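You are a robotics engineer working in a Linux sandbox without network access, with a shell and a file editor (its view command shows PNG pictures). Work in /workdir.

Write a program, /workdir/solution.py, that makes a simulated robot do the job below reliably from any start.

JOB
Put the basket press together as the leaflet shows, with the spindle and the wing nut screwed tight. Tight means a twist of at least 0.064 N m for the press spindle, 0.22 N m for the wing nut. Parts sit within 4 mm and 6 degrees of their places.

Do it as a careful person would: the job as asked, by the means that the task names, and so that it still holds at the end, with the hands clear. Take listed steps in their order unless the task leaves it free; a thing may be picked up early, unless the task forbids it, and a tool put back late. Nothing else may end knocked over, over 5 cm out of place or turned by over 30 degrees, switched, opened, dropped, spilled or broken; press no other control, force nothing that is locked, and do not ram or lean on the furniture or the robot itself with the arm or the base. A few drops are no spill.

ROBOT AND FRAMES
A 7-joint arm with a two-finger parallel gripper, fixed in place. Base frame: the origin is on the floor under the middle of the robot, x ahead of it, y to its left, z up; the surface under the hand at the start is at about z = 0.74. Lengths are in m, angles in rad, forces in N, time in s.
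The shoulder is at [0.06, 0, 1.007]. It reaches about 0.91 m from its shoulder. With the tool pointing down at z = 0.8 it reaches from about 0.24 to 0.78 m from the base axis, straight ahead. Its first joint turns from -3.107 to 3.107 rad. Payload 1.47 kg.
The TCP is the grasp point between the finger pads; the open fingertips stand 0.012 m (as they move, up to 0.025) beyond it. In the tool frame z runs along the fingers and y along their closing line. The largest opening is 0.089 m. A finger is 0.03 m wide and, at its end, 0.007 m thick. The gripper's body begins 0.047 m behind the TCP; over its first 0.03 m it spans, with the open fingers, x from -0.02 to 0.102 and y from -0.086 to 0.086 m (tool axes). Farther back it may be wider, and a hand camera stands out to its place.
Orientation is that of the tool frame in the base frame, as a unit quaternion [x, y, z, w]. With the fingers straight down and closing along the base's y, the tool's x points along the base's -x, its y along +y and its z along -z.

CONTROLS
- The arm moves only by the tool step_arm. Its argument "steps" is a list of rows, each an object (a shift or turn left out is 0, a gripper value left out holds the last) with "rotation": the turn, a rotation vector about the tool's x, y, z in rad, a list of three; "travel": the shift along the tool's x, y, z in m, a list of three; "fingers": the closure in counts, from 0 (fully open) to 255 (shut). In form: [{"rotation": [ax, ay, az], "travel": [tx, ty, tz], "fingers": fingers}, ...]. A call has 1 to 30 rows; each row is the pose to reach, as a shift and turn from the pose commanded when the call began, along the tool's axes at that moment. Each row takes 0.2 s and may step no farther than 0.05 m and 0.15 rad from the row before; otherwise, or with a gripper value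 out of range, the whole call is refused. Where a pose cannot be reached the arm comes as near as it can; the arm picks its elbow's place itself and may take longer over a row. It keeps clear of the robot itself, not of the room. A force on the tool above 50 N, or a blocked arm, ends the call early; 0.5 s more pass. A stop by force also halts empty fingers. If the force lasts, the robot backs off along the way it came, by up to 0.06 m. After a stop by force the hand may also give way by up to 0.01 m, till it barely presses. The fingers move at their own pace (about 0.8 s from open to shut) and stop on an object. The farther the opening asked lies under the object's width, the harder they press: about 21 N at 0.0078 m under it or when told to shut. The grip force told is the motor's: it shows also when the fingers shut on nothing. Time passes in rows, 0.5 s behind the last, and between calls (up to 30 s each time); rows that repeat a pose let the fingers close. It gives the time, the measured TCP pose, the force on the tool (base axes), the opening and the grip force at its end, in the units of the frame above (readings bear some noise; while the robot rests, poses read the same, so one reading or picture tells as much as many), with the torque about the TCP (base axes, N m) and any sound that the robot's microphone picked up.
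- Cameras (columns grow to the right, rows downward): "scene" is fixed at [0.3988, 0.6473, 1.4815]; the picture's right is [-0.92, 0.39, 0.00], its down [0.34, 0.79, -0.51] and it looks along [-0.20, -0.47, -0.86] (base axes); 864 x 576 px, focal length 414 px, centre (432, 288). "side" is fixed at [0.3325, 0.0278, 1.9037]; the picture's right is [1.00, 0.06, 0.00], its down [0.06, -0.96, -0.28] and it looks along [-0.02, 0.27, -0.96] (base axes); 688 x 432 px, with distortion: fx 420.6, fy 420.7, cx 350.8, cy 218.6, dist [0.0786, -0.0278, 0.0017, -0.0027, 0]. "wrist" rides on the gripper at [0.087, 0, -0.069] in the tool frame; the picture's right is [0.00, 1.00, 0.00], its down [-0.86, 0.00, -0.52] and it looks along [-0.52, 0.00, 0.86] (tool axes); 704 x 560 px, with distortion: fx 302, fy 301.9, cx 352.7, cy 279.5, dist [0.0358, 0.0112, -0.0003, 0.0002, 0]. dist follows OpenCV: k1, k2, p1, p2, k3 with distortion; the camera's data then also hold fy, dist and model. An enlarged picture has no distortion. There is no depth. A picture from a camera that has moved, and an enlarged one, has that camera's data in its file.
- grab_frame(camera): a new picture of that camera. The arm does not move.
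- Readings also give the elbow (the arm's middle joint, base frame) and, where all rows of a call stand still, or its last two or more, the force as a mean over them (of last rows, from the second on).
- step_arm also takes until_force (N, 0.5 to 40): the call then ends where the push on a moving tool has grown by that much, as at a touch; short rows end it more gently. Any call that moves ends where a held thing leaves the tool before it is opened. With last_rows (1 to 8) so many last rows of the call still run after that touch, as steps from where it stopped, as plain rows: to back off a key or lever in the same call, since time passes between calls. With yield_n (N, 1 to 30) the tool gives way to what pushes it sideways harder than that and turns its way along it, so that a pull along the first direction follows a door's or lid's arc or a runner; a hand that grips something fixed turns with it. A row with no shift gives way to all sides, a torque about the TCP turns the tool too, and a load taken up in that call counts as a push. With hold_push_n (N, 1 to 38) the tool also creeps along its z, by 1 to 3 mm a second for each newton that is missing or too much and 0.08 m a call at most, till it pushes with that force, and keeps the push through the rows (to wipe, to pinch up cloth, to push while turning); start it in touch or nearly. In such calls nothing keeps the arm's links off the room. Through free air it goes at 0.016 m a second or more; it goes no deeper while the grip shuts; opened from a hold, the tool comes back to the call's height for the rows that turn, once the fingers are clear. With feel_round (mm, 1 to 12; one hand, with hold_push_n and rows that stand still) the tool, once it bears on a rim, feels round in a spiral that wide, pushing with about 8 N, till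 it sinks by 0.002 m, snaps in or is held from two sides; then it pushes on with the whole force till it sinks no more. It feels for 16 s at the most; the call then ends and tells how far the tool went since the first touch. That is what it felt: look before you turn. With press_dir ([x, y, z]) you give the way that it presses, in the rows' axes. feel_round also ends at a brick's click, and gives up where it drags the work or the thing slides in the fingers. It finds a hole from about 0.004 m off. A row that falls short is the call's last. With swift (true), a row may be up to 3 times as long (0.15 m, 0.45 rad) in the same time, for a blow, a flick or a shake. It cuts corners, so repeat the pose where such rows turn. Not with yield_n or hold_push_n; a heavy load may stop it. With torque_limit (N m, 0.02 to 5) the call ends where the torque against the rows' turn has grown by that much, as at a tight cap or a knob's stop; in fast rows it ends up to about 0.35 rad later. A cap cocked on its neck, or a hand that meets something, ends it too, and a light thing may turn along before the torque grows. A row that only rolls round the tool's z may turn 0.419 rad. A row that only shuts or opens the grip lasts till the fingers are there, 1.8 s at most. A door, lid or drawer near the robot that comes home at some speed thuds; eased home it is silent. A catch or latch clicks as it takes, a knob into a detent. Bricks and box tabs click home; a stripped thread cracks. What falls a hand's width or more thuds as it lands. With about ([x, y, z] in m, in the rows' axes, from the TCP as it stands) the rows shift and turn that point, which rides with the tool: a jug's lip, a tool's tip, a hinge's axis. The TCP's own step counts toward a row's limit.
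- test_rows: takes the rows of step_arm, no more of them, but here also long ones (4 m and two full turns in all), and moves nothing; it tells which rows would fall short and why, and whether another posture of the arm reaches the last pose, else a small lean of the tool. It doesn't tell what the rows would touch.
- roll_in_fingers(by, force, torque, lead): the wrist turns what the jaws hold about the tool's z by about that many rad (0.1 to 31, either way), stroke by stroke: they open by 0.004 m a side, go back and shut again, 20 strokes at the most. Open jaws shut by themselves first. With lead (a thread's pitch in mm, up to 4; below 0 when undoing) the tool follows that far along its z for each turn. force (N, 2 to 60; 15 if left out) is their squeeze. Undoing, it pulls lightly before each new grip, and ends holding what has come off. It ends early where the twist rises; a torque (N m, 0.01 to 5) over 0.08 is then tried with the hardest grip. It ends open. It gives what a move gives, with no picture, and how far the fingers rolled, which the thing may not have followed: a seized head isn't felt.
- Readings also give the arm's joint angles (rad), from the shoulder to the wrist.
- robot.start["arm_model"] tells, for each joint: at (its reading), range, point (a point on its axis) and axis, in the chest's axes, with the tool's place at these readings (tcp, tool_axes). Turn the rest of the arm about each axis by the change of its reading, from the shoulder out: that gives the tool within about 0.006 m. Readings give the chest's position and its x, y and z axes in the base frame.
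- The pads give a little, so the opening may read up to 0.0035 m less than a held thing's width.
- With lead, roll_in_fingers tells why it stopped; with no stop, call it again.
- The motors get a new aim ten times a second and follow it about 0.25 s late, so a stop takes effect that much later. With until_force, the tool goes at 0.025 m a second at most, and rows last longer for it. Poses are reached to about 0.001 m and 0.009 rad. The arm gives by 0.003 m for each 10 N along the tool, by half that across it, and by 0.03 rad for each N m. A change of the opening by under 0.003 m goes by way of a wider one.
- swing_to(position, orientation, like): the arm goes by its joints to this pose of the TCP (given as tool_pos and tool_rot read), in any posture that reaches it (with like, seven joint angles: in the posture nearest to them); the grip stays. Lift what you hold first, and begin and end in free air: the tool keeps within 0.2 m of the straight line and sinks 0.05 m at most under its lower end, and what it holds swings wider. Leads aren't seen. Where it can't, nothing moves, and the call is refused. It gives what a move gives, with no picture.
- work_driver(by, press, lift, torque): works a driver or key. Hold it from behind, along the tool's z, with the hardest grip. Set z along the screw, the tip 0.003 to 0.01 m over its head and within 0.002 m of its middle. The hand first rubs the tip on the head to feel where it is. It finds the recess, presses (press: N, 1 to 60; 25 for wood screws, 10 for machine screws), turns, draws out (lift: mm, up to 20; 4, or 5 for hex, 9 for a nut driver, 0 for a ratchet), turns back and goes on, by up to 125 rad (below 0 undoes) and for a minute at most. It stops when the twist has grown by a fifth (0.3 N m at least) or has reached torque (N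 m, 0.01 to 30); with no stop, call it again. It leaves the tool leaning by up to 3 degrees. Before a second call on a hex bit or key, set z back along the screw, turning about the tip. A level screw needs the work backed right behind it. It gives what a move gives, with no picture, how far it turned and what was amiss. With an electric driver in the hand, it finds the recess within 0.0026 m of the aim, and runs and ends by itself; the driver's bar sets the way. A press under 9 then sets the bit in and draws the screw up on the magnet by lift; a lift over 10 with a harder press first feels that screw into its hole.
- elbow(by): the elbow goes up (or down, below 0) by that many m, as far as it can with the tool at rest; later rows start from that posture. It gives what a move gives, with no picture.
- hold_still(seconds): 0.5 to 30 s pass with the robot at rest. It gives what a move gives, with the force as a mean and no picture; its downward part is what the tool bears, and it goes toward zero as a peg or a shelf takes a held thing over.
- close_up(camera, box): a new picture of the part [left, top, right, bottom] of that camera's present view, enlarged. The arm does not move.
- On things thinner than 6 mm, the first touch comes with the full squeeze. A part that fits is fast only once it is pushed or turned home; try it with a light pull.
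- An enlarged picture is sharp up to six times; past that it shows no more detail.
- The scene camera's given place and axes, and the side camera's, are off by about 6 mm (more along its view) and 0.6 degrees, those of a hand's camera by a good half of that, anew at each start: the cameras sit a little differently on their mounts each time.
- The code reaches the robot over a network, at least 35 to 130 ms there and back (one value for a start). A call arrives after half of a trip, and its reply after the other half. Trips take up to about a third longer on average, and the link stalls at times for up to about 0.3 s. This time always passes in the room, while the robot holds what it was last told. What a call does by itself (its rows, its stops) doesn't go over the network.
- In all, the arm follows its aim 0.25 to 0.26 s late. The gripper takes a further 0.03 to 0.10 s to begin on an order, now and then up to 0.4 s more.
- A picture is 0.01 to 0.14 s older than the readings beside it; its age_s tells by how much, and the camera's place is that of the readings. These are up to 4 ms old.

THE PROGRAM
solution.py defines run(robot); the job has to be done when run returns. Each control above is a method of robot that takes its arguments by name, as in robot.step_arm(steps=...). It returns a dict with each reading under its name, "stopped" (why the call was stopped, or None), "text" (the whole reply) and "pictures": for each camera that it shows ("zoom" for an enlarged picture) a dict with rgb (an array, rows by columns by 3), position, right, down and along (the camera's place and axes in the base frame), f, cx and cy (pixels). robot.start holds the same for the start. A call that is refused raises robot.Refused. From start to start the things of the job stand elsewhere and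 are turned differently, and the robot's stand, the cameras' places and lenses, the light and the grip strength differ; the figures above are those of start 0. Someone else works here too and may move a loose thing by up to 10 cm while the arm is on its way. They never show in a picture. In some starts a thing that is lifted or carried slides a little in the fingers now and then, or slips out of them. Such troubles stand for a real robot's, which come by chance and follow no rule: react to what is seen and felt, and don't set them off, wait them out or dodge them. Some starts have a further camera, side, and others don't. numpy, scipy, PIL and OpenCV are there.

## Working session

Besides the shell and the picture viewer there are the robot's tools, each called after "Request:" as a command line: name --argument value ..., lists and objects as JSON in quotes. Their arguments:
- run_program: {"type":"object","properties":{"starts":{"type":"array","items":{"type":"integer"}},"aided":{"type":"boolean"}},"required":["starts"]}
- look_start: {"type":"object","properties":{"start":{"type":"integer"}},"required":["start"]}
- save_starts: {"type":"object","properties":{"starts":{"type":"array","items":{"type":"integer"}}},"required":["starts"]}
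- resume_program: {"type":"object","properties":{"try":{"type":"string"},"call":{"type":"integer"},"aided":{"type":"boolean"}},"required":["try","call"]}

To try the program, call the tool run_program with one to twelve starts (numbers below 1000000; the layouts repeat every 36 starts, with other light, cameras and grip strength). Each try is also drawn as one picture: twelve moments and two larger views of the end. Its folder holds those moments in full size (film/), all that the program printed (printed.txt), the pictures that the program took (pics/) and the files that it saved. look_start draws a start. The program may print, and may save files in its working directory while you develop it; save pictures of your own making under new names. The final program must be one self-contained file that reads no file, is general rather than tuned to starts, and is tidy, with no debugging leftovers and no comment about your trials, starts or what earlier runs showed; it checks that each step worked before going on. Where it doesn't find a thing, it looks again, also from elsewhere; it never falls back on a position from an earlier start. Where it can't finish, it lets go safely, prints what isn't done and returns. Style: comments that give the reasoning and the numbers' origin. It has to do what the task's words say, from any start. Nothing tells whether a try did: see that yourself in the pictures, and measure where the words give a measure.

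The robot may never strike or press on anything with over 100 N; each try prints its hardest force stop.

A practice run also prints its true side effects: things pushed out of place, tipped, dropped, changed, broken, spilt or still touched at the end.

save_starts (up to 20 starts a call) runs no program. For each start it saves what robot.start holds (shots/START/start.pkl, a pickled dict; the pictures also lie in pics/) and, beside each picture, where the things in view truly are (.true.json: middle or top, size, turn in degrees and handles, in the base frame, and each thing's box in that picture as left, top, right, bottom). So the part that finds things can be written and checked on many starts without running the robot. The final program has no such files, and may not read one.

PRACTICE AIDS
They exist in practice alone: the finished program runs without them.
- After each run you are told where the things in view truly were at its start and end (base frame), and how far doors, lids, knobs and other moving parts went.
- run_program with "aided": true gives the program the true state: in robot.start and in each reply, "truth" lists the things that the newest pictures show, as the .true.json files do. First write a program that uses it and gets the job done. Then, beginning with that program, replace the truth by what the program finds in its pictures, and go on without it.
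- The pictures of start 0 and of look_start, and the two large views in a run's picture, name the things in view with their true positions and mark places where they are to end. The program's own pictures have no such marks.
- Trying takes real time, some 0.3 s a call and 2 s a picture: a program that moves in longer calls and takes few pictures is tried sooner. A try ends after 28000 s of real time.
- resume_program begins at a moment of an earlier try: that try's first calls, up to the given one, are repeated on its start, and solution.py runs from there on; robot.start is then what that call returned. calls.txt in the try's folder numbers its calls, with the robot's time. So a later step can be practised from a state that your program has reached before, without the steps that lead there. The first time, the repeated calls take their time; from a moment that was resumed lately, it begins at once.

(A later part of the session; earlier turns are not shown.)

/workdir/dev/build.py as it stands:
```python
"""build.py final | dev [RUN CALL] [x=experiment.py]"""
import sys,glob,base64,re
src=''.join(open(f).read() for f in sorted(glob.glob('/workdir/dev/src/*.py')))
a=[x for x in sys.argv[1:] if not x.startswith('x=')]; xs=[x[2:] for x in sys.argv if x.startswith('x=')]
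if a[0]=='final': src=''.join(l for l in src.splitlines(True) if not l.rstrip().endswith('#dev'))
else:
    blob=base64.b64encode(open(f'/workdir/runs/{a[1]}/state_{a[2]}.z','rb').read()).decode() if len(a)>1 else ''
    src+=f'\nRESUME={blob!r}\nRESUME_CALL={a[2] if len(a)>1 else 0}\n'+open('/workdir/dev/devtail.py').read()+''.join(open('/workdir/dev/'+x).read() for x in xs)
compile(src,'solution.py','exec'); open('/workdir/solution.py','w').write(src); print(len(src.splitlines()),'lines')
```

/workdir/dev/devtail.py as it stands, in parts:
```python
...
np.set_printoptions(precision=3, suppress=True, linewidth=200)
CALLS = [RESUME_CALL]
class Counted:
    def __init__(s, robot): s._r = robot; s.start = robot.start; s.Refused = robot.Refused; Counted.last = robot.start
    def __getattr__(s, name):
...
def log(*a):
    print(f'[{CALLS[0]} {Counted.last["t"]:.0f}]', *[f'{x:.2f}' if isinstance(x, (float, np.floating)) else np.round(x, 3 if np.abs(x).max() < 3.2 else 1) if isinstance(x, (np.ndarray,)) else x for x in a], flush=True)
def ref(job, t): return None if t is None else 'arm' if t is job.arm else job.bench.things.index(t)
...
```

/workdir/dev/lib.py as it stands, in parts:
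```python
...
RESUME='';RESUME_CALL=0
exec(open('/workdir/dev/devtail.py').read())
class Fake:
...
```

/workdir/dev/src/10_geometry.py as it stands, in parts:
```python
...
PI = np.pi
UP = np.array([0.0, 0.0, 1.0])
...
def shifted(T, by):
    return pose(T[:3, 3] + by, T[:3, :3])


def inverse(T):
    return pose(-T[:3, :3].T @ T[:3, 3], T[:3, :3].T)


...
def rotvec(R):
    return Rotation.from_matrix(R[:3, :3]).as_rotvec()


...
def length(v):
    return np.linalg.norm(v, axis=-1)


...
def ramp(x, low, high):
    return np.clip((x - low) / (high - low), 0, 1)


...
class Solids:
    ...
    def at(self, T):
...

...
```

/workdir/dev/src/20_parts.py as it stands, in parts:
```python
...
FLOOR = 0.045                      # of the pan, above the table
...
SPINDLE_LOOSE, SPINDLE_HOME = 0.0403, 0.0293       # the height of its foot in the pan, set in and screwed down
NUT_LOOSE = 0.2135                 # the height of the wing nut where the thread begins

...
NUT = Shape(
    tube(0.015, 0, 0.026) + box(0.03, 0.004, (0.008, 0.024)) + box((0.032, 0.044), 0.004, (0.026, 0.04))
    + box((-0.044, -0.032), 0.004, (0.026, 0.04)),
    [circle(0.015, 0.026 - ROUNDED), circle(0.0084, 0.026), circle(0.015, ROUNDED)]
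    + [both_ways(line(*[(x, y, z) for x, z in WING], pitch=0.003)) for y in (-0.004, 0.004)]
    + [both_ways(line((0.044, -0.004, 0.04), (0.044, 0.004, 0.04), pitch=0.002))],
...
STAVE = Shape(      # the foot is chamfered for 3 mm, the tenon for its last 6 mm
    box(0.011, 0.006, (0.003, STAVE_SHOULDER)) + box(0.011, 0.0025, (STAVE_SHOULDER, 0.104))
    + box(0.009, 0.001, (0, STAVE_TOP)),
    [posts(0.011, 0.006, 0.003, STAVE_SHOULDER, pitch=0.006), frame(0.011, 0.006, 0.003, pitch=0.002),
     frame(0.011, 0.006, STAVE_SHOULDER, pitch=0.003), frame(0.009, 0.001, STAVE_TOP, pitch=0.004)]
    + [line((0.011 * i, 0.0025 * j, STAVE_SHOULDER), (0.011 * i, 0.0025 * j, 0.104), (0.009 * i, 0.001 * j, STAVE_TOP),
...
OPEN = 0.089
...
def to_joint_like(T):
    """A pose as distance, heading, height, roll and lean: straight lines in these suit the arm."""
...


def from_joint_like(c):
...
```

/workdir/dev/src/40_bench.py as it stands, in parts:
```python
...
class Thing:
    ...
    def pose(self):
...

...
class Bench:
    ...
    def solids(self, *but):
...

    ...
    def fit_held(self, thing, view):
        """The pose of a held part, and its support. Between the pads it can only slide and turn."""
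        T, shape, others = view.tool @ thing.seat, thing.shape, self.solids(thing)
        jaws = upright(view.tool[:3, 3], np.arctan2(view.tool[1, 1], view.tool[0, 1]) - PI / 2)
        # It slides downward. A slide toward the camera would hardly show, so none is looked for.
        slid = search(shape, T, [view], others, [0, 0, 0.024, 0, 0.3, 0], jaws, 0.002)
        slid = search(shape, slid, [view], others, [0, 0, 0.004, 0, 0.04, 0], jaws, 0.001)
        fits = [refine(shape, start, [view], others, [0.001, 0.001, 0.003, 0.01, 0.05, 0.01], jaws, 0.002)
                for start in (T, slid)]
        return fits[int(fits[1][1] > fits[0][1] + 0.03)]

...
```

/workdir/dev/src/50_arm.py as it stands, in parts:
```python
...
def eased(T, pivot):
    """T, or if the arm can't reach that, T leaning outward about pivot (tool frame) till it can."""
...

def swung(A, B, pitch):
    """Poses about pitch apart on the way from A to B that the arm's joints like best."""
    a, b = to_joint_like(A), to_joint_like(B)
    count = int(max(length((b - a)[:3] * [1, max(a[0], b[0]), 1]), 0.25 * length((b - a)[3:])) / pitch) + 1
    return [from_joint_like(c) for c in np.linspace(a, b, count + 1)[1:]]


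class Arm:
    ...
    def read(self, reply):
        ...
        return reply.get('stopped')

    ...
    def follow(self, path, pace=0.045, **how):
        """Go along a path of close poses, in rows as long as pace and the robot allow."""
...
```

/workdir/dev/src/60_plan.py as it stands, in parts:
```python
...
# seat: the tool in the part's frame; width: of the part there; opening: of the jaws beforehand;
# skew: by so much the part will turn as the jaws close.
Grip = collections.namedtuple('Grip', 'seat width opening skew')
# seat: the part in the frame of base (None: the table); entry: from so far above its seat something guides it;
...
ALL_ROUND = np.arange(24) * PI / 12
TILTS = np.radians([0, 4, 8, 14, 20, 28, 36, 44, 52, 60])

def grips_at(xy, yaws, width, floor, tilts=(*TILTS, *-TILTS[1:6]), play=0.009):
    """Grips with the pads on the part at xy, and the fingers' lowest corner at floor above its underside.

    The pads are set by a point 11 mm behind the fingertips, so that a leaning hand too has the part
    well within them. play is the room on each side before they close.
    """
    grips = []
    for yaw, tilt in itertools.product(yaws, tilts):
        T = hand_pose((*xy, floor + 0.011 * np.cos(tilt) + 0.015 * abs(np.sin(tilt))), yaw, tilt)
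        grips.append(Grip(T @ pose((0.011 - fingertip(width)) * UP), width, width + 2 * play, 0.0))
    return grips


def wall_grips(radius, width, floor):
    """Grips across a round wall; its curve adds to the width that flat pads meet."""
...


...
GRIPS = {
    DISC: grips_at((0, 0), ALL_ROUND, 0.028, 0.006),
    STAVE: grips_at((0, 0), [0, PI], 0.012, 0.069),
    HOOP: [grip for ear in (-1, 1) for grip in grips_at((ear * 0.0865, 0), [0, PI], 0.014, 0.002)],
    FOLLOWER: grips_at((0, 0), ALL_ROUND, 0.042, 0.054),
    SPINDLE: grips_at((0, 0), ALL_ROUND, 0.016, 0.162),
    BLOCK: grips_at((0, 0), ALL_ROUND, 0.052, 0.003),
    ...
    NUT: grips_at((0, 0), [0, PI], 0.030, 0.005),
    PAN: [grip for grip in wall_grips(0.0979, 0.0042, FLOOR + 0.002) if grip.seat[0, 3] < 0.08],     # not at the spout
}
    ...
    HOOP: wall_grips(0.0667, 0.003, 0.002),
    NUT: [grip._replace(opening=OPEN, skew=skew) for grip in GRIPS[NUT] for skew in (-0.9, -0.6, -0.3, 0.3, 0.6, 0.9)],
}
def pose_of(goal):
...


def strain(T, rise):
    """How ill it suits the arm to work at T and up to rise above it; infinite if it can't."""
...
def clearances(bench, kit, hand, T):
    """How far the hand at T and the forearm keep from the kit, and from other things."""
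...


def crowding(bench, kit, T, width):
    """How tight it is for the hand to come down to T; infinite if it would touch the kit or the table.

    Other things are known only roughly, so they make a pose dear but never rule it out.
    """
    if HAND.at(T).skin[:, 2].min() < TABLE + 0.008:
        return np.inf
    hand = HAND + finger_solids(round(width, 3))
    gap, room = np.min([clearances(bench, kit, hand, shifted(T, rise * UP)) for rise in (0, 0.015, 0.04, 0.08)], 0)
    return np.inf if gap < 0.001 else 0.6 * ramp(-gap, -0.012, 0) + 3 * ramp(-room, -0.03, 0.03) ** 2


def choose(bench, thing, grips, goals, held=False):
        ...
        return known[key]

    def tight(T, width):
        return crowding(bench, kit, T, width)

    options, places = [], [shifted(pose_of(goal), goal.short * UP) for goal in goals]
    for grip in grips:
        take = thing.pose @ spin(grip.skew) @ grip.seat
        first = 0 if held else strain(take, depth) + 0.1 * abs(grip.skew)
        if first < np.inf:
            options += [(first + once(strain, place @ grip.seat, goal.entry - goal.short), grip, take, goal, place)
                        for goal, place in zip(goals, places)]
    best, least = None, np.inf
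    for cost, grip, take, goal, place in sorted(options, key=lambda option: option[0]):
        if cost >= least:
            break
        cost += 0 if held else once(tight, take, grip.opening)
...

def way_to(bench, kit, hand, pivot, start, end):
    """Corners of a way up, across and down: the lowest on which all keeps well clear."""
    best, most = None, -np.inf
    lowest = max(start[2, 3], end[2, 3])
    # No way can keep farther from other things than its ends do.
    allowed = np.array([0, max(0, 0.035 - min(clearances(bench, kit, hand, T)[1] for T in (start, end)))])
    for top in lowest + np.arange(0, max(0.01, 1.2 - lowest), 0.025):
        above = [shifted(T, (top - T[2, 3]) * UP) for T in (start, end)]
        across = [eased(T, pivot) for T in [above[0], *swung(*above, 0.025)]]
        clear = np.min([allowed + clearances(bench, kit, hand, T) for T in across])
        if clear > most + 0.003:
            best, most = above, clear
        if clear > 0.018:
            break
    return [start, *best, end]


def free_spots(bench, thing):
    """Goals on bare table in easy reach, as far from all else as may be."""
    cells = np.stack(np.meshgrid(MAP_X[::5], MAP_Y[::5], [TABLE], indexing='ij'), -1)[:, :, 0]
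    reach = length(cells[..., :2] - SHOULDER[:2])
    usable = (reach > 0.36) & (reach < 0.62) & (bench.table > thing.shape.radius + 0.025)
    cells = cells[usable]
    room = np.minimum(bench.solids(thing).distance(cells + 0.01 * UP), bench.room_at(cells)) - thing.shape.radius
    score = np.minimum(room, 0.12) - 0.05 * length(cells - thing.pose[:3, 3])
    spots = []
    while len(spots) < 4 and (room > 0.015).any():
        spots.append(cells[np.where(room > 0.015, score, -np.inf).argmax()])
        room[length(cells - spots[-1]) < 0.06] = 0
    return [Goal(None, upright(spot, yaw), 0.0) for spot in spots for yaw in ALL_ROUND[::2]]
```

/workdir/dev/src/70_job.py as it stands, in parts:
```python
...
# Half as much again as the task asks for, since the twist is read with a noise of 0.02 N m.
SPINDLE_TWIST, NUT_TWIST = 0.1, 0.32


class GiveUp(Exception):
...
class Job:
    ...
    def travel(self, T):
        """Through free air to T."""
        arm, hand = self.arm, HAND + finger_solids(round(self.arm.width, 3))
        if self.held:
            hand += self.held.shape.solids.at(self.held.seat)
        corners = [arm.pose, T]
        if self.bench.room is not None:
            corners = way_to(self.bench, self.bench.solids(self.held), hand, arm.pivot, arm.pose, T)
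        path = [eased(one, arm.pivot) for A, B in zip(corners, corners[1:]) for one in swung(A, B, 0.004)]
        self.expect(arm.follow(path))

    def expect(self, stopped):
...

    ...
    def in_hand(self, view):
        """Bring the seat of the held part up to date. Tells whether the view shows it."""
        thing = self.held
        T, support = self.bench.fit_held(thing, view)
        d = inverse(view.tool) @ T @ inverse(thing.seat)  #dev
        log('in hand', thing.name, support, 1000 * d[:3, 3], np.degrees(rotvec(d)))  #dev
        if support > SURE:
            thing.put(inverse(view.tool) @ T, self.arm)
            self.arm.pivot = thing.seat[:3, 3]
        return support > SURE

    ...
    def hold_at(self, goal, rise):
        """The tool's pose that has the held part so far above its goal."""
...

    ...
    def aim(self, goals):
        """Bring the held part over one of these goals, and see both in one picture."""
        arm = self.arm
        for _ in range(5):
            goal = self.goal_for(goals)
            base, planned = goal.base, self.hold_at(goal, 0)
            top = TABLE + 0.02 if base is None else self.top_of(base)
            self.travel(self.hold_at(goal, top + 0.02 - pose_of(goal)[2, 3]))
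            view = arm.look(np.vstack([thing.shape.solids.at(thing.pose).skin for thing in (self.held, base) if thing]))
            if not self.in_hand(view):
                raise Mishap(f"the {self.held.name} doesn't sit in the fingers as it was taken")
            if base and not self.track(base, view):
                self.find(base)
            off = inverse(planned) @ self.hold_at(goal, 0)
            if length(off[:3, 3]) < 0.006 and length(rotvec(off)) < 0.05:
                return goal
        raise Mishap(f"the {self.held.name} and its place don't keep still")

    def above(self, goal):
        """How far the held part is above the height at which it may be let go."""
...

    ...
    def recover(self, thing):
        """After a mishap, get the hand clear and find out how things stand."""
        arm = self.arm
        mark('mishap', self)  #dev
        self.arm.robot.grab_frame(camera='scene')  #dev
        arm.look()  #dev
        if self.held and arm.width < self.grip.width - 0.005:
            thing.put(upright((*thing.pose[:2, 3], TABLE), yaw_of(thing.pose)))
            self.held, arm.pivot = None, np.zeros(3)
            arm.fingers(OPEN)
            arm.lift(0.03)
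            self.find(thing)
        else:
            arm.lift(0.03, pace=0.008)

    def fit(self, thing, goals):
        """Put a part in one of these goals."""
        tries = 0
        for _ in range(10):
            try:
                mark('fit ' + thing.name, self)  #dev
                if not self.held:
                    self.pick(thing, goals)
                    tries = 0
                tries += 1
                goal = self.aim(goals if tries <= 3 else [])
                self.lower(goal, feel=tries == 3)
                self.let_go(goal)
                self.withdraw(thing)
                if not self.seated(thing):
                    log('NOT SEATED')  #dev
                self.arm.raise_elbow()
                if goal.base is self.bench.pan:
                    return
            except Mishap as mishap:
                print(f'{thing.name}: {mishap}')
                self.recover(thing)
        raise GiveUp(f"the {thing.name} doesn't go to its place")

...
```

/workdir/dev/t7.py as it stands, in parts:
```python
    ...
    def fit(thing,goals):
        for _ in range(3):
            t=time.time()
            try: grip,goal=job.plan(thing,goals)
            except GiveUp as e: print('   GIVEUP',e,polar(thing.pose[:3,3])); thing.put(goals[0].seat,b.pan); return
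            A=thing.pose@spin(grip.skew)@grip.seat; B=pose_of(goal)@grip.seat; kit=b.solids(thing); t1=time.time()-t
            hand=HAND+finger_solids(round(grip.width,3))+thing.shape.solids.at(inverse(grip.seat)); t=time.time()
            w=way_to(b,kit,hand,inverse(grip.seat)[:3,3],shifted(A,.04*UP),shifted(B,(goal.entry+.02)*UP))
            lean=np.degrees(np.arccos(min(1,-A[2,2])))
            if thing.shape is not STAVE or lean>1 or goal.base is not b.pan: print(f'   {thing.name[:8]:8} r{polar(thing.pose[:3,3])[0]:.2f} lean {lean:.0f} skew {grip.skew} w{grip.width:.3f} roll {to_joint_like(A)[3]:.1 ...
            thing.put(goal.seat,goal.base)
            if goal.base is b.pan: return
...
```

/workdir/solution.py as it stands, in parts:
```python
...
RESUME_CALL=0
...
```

View /workdir/dev/a.jpg

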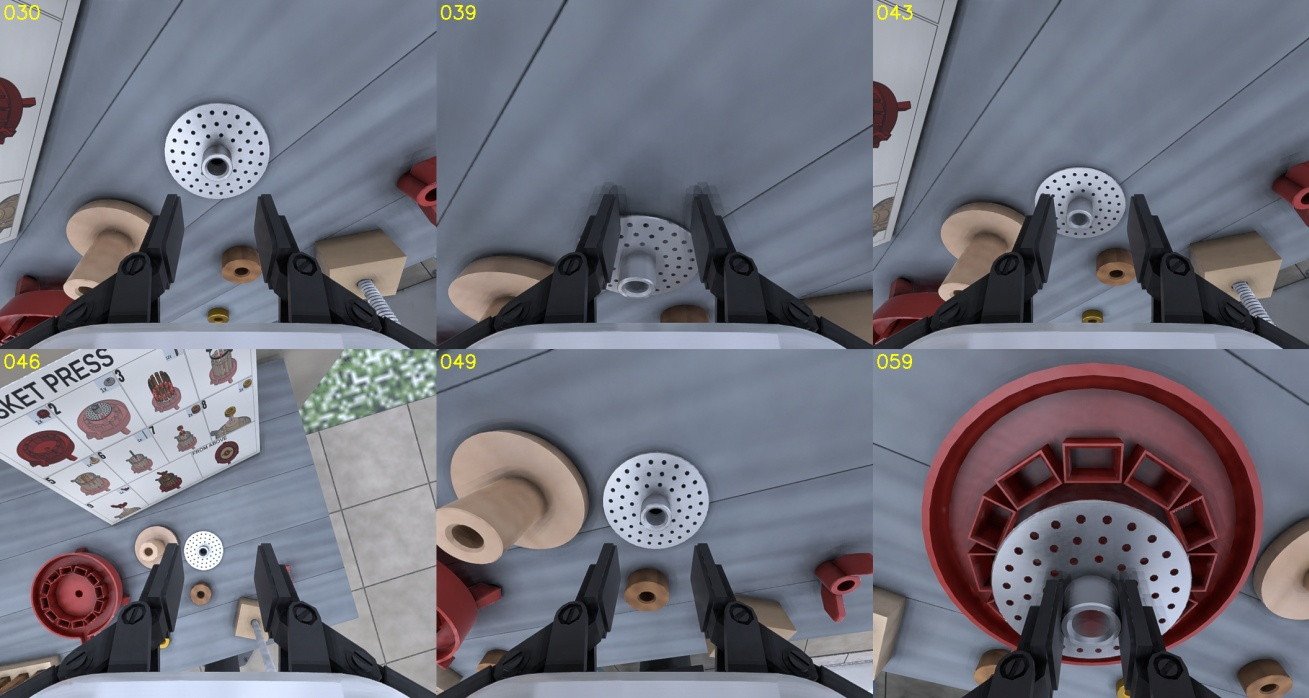

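```bash
cd /workdir && python3 - <<'EOF'
p='dev/devtail.py'; s=open(p).read()
s=s.replace("for x in a], flush=True)","for x in a], flush=True, file=LOG)")
s=s.replace("CALLS = [RESUME_CALL]","CALLS = [RESUME_CALL]\nimport sys\nLOG = sys.stdout if 'pics' in globals() else open('log.txt', 'w')")
open(p,'w').write(s)

p='dev/src/20_parts.py'; s=open(p).read()
s=s.replace("NUT_LOOSE = 0.2135 ","NUT_LOOSE = 0.2103 ")
open(p,'w').write(s)

p='dev/src/60_plan.py'; s=open(p).read()
s=s.replace("""# skew: by so much the part will turn as the jaws close.
Grip = collections.namedtuple('Grip', 'seat width opening skew')""","""# skew: by so much the part will turn as the jaws close; cost: how much worse it is than the part's best grips.
Grip = collections.namedtuple('Grip', 'seat width opening skew cost', defaults=[0.0, 0.0])""")
s=s.replace("tilts=(*TILTS, *-TILTS[1:6]), play=0.009):","tilts=(*TILTS, *-TILTS[1:6]), play=0.009, cost=0.0):")
s=s.replace("width, width + 2 * play, 0.0))","width, width + 2 * play, cost=cost))")
s=s.replace("""    STAVE: grips_at((0, 0), [0, PI], 0.012, 0.069),
""","""    # Low down, the fingers' links pass a neighbour only if they are set off from it; between two they must stay above.
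    STAVE: [grip for x, floor, cost in ((0.004, 0.048, 0), (-0.004, 0.048, 0), (0, 0.069, 0.4))
            for grip in grips_at((x, 0), [0, PI], 0.012, floor, cost=cost)],
""")
s=s.replace("SPINDLE: grips_at((0, 0), ALL_ROUND, 0.016, 0.162),","SPINDLE: grips_at((0, 0), ALL_ROUND, 0.016, 0.14),")
s=s.replace("DISC: grips_at((0, 0), ALL_ROUND, 0.028, 0.006),","DISC: grips_at((0, 0), ALL_ROUND, 0.028, 0.005),")
s=s.replace("wall_grips(0.0979, 0.0042, FLOOR + 0.002)","wall_grips(0.0979, 0.0066, FLOOR + 0.002)")
s=s.replace("""grip._replace(opening=OPEN, skew=skew) for grip in GRIPS[NUT] for skew in (-0.9, -0.6, -0.3, 0.3, 0.6, 0.9)],""",
"""grip._replace(opening=OPEN, skew=skew, cost=0.1 * abs(skew))
          for grip in GRIPS[NUT] for skew in (-0.9, -0.6, -0.3, 0.3, 0.6, 0.9)],""")
s=s.replace("strain(take, depth) + 0.1 * abs(grip.skew)","strain(take, depth) + grip.cost")
open(p,'w').write(s)

p='dev/src/70_job.py'; s=open(p).read()
s=s.replace("""            hand += self.held.shape.solids.at(self.held.seat)
""","""            hand += self.held.shape.solids.at(self.held.seat) + self.held.shape.solids.at(
                inverse(arm.pose) @ shifted(self.held.pose, -SAG * UP))
""")
s=s.replace("self.hold_at(goal, top + 0.02 - pose_of(goal)[2, 3])","self.hold_at(goal, top + 0.02 + SAG - pose_of(goal)[2, 3])")
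s=s.replace("SPINDLE_TWIST, NUT_TWIST = 0.1, 0.32\n","SPINDLE_TWIST, NUT_TWIST = 0.1, 0.32\nSAG = 0.015        # room under a carried part, should it slide in the fingers\n")
s=s.replace("if self.held and arm.width < self.grip.width - 0.005:","if self.held and arm.width < max(0, self.grip.width - 0.012) + 0.0015:")
s=s.replace("log('in hand', thing.name, support, 1000 * d[:3, 3], np.degrees(rotvec(d)))","log('in hand', thing.name, support, 1000 * d[:3, 3], np.degrees(rotvec(d)), 1000 * self.arm.width)")
s=s.replace("""                print(f'{thing.name}: {mishap}')
""","""                print(f'{thing.name}: {mishap}'[:110])
                log('MISHAP', thing.name, mishap, 1000 * self.arm.width, self.arm.pose[:3, 3], self.arm.reply['wrist_force'])  #dev
""")
open(p,'w').write(s)
p='dev/src/40_bench.py'; s=open(p).read()
s=s.replace("[0, 0, 0.024, 0, 0.3, 0], jaws, 0.002)","[0, 0, 0.04, 0, 0.3, 0], jaws, 0.002)")
open(p,'w').write(s)
p='dev/t7.py'; s=open(p).read()
s=s.replace("if thing.shape is not STAVE or lean>1 or goal.base is not b.pan: print(f'   {thing.name[:8]:8}","if len(sys.argv)==2 or thing.shape is not STAVE or lean>1 or goal.base is not b.pan: print(f'   {thing.name[:8]:8} {grip.seat[:3,3].round(3)}").replace(".2135",".2103")
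open(p,'w').write(s)
EOF
ls /tmp/bench*.pkl; cd dev; time python3 t7.py 27
```

```text
/tmp/bench0.pkl
/tmp/bench1.pkl
/tmp/bench10.pkl
/tmp/bench19.pkl
/tmp/bench20.pkl
/tmp/bench27.pkl
/tmp/bench28.pkl
/tmp/bench29.pkl
/tmp/bench31.pkl
/tmp/bench32.pkl
/tmp/bench35.pkl
/tmp/bench9.pkl
27 pan 0.6
   drain di [0.   0.   0.03] r0.64 lean 0 skew 0.0 w0.028 roll -0.5>-0.1 crowd 0.00 0.23  top 1.18 t 0.6 0.4
   stave    [0.004 0.    0.073] r0.49 lean 0 skew 0.0 w0.012 roll 0.7>-1.4 crowd 0.15 0.00  top 0.95 t 0.1 0.1
   stave    [-0.004  0.     0.073] r0.52 lean 0 skew 0.0 w0.012 roll 0.6>1.2 crowd 0.15 0.36  top 1.00 t 0.3 0.2
   stave    [-0.005  0.     0.074] r0.53 lean 4 skew 0.0 w0.012 roll 0.8>-1.0 crowd 0.00 0.27  top 1.00 t 0.2 0.2
   stave    [-0.004  0.     0.073] r0.56 lean 0 skew 0.0 w0.012 roll 0.6>0.7 crowd 0.15 0.36  top 1.00 t 0.2 0.2
   stave    [-0.005  0.     0.074] r0.56 lean 4 skew 0.0 w0.012 roll 0.7>-0.5 crowd 0.00 0.27  top 1.00 t 0.1 0.1
   stave    [-0.005  0.     0.074] r0.60 lean 4 skew 0.0 w0.012 roll 0.7>0.2 crowd 0.00 0.27  top 1.00 t 0.2 0.1
   stave    [-0.004  0.     0.073] r0.60 lean 0 skew 0.0 w0.012 roll 0.5>0.0 crowd 0.15 0.36  top 1.00 t 0.2 0.1
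   stave    [-0.005  0.     0.074] r0.63 lean 4 skew 0.0 w0.012 roll 0.6>-0.3 crowd 0.00 0.27  top 1.00 t 0.1 0.2
   stave    [-0.004  0.     0.073] r0.64 lean 0 skew 0.0 w0.012 roll 0.5>0.6 crowd 0.15 0.36  top 1.00 t 0.2 0.1
   stave    [-0.005  0.     0.074] r0.67 lean 4 skew 0.0 w0.012 roll 0.6>-0.9 crowd 0.00 0.27  top 1.00 t 0.2 0.2
   stave    [-0.004  0.     0.073] r0.68 lean 0 skew 0.0 w0.012 roll 0.5>1.1 crowd 0.15 0.36  top 1.00 t 0.2 0.2
   stave    [-0.001  0.     0.095] r0.71 lean 4 skew 0.0 w0.012 roll 0.6>-1.4 crowd 0.00 0.45  top 1.02 t 0.3 0.2
   hoop     [-0.093  0.     0.031] r0.87 lean 28 skew 0.0 w0.014 roll 0.7>1.3 crowd 0.00 0.33  top 0.95 t 0.0 0.0
   follower [0.    0.    0.078] r0.62 lean 0 skew 0.0 w0.042 roll -1.3>0.1 crowd 0.00 0.23  top 1.19 t 0.7 0.2
   spindle  [0.    0.    0.165] r0.43 lean 0 skew 0.0 w0.016 roll 0.0>-0.1 crowd 0.00 0.00  top 1.09 t 0.1 0.0
   block    [0.    0.    0.025] r0.42 lean 0 skew 0.0 w0.052 roll 0.0>-0.1 crowd 0.00 inf  top 1.01 t 0.9 0.0
   block    [0.    0.    0.025] r0.49 lean 0 skew 0.0 w0.052 roll -0.1>0.1 crowd 0.00 0.31  top 1.01 t 0.6 0.0
   washer   [0.    0.    0.026] r0.39 lean 0 skew 0.0 w0.038 roll -0.1>-0.1 crowd 0.00 0.46  top 1.01 t 0.9 0.0
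   wing nut [0.   0.   0.03] r0.55 lean 0 skew 0.0 w0.030 roll 0.4>-1.6 crowd 0.00 0.07  top 1.04 t 0.0 0.0
real	0m9.498s
user	0m9.295s
sys	0m0.201s
```

```bash
cd /workdir && python3 - <<'EOF'
p='dev/src/50_arm.py'; s=open(p).read()
s=s.replace('''def swung(A, B, pitch):
    """Poses about pitch apart on the way from A to B that the arm's joints like best."""
    a, b = to_joint_like(A), to_joint_like(B)
    count = int(max(length((b - a)[:3] * [1, max(a[0], b[0]), 1]), 0.25 * length((b - a)[3:])) / pitch) + 1
    return [from_joint_like(c) for c in np.linspace(a, b, count + 1)[1:]]
''','''def swung(corners, pitch):
    """Poses about pitch apart on the way through these corners that the arm's joints like best."""
    path = [corners[0]]
    for a, b in zip(*(map(to_joint_like, some) for some in (corners, corners[1:]))):
        count = int(max(length((b - a)[:3] * [1, max(a[0], b[0]), 1]), 0.25 * length((b - a)[3:])) / pitch) + 1
        path += [from_joint_like(c) for c in np.linspace(a, b, count + 1)[1:]]
    return path
''')
open(p,'w').write(s)
p='dev/src/60_plan.py'; s=open(p).read()
s=s.replace("0.6 * ramp(-gap, -0.012, 0) + 3","0.6 * ramp(-gap, -0.012, 0) ** 2 + 3")
i=s.index("def way_to"); j=s.index("def free_spots")
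s=s[:i]+'''def way_to(bench, kit, hand, pivot, start, end):
    """Corners of a way up, across and down: the lowest on which all keeps well clear, if need be nearer the robot."""
    best, most = None, -np.inf
    lowest = max(start[2, 3], end[2, 3])
    # No way can keep farther from other things than its ends do.
    allowed = np.array([0, max(0, 0.035 - min(clearances(bench, kit, hand, T)[1] for T in (start, end)))])
    for top, inward in itertools.product(lowest + np.arange(0, max(0.01, 1.2 - lowest), 0.025), (0, 0.06, 0.13)):
        a, b = (to_joint_like(shifted(T, (top - T[2, 3]) * UP)) for T in (start, end))
        corners = [a + share * (b - a) for share in (0, 0.15, 0.85, 1)]
        for corner in corners[1:3]:
            corner[0] = min(corner[0], max(0.4, corner[0] - inward))
        corners = [from_joint_like(corner) for corner in corners]
        clear = np.inf
        for T in swung(corners, 0.025):
            clear = min(clear, *(allowed + clearances(bench, kit, hand, eased(T, pivot))))
            if clear < most + 0.003:
                break
        else:
            best, most = corners, clear
        if most > 0.018:
            break
    return [start, *best, end]


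'''+s[j:]
open(p,'w').write(s)
p='dev/src/70_job.py'; s=open(p).read()
s=s.replace("path = [eased(one, arm.pivot) for A, B in zip(corners, corners[1:]) for one in swung(A, B, 0.004)]\n        self.expect(arm.follow(path))","log('way', round(max(T[2, 3] for T in corners), 3)) if self.held else None  #dev\n        self.expect(arm.follow([eased(one, arm.pivot) for one in swung(corners, 0.004)]))")
open(p,'w').write(s)
EOF
cd dev; time python3 t7.py 27 0 20 29 | cut -c1-150
```

```text
27 pan 0.6
   drain di [0.   0.   0.03] r0.64 lean 0 skew 0.0 w0.028 roll -0.5>-0.1 crowd 0.00 0.09  top 0.86 t 0.2 0.1
   stave    [-0.001  0.     0.095] r0.71 lean 4 skew 0.0 w0.012 roll 0.6>-1.4 crowd 0.00 0.34  top 1.02 t 0.2 0.3
   hoop     [-0.093  0.     0.031] r0.87 lean 28 skew 0.0 w0.014 roll 0.7>1.3 crowd 0.00 0.19  top 0.95 t 0.0 0.0
   follower [0.    0.    0.078] r0.62 lean 0 skew 0.0 w0.042 roll -1.3>0.1 crowd 0.00 0.09  top 0.99 t 0.2 0.1
   spindle  [0.    0.    0.165] r0.43 lean 0 skew 0.0 w0.016 roll 0.0>-0.1 crowd 0.00 0.00  top 1.09 t 0.1 0.1
   block    [0.    0.    0.025] r0.42 lean 0 skew 0.0 w0.052 roll 0.0>-0.1 crowd 0.00 inf  top 1.01 t 0.8 0.0
   block    [0.    0.    0.025] r0.49 lean 0 skew 0.0 w0.052 roll -0.1>0.1 crowd 0.00 0.16  top 1.01 t 0.5 0.0
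   washer   [0.    0.    0.026] r0.39 lean 0 skew 0.0 w0.038 roll -0.1>-0.1 crowd 0.00 0.36  top 1.01 t 1.0 0.0
   wing nut [0.   0.   0.03] r0.55 lean 0 skew 0.0 w0.030 roll 0.4>-1.6 crowd 0.00 0.01  top 1.04 t 0.0 0.1
0 pan 0.548
   drain di [-0.002 -0.     0.032] r0.74 lean 8 skew 0.0 w0.028 roll -0.0>0.0 crowd 0.01 0.09  top 0.86 t 0.1 0.1
   hoop     [-0.09  0.    0.03] r0.77 lean 14 skew 0.0 w0.014 roll 1.2>1.5 crowd 0.00 0.22  top 0.94 t 0.0 0.0
   follower [0.    0.    0.078] r0.64 lean 0 skew 0.0 w0.042 roll -0.8>-0.3 crowd 0.01 0.09  top 0.99 t 0.2 0.0
   spindle  [0.    0.    0.165] r0.45 lean 0 skew 0.0 w0.016 roll 0.0>0.0 crowd 0.00 0.00  top 1.09 t 0.1 0.1
   block    [0.    0.    0.025] r0.64 lean 0 skew 0.0 w0.052 roll 0.1>0.0 crowd 0.00 inf  top 1.01 t 0.4 0.0
   block    [0.    0.    0.025] r0.51 lean 0 skew 0.0 w0.052 roll 0.1>0.3 crowd 0.00 0.17  top 1.01 t 0.4 0.0
   washer   [0.    0.    0.026] r0.57 lean 0 skew 0.0 w0.038 roll 0.9>0.0 crowd 0.12 0.36  top 1.01 t 1.1 0.0
   wing nut [0.   0.   0.03] r0.41 lean 0 skew 0.0 w0.030 roll 0.8>1.6 crowd 0.22 0.01  top 1.04 t 0.0 0.1
20 pan 0.544
   drain di [-0.006  0.002  0.034] r0.81 lean 28 skew 0.0 w0.028 roll -0.4>0.0 crowd 0.06 0.09  top 0.86 t 0.2 0.1
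   hoop     [-0.086  0.     0.027] r0.64 lean 0 skew 0.0 w0.014 roll 0.1>-1.4 crowd 0.00 0.27  top 0.94 t 0.1 0.0
   follower [-0.001  0.     0.079] r0.72 lean 4 skew 0.0 w0.042 roll -0.8>-0.2 crowd 0.07 0.10  top 0.99 t 0.2 0.0
   spindle  [0.    0.    0.165] r0.64 lean 0 skew 0.0 w0.016 roll -0.1>0.0 crowd 0.00 0.00  top 1.09 t 0.1 0.1
   block    [ 0.001 -0.001  0.027] r0.58 lean 8 skew 0.0 w0.052 roll -1.3>0.0 crowd 0.00 inf  top 1.01 t 0.8 0.0
   block    [0.    0.    0.025] r0.63 lean 0 skew 0.0 w0.052 roll -0.1>0.3 crowd 0.00 0.16  top 1.01 t 0.5 0.0
   washer   [0.    0.    0.026] r0.52 lean 0 skew 0.0 w0.038 roll 0.1>0.0 crowd 0.00 0.36  top 1.01 t 1.0 0.0
   wing nut [-0.008  0.     0.034] r0.82 lean 36 skew 0.0 w0.030 roll 0.7>1.6 crowd 0.00 0.01  top 1.04 t 0.0 0.2
29 pan 0.389
   drain di [0.   0.   0.03] r0.57 lean 0 skew 0.0 w0.028 roll 0.1>0.0 crowd 0.00 0.09  top 0.86 t 0.2 0.0
   stave    [-0.001  0.     0.095] r0.72 lean 4 skew 0.0 w0.012 roll 0.4>1.3 crowd 0.00 0.34  top 1.02 t 0.2 0.4
   hoop     [-0.086  0.     0.027] r0.73 lean 0 skew 0.0 w0.014 roll 0.9>1.6 crowd 0.00 0.27  top 0.94 t 0.1 0.0
   follower [0.    0.    0.078] r0.61 lean 0 skew 0.0 w0.042 roll 0.1>-0.2 crowd 0.00 0.09  top 0.99 t 0.2 0.0
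   spindle  [0.    0.    0.165] r0.40 lean 0 skew 0.0 w0.016 roll -0.0>0.0 crowd 0.00 0.00  top 1.09 t 0.1 0.1
   block    [0.    0.    0.025] r0.65 lean 0 skew 0.0 w0.052 roll -0.2>0.0 crowd 0.00 inf  top 1.01 t 0.6 0.1
   block    [0.    0.    0.025] r0.46 lean 0 skew 0.0 w0.052 roll 0.1>0.0 crowd 0.00 0.16  top 1.01 t 0.6 0.0
   washer   [0.    0.    0.026] r0.54 lean 0 skew 0.0 w0.038 roll -0.1>0.0 crowd 0.00 0.36  top 1.01 t 0.9 0.0
   wing nut [0.   0.   0.03] r0.48 lean 0 skew 0.0 w0.030 roll 0.5>-1.6 crowd 0.00 0.01  top 1.04 t 0.0 0.1
real	0m31.110s
user	0m31.103s
sys	0m0.169s
```

```bash
cd /workdir && python3 dev/build.py dev
```

```text
1596 lines
```

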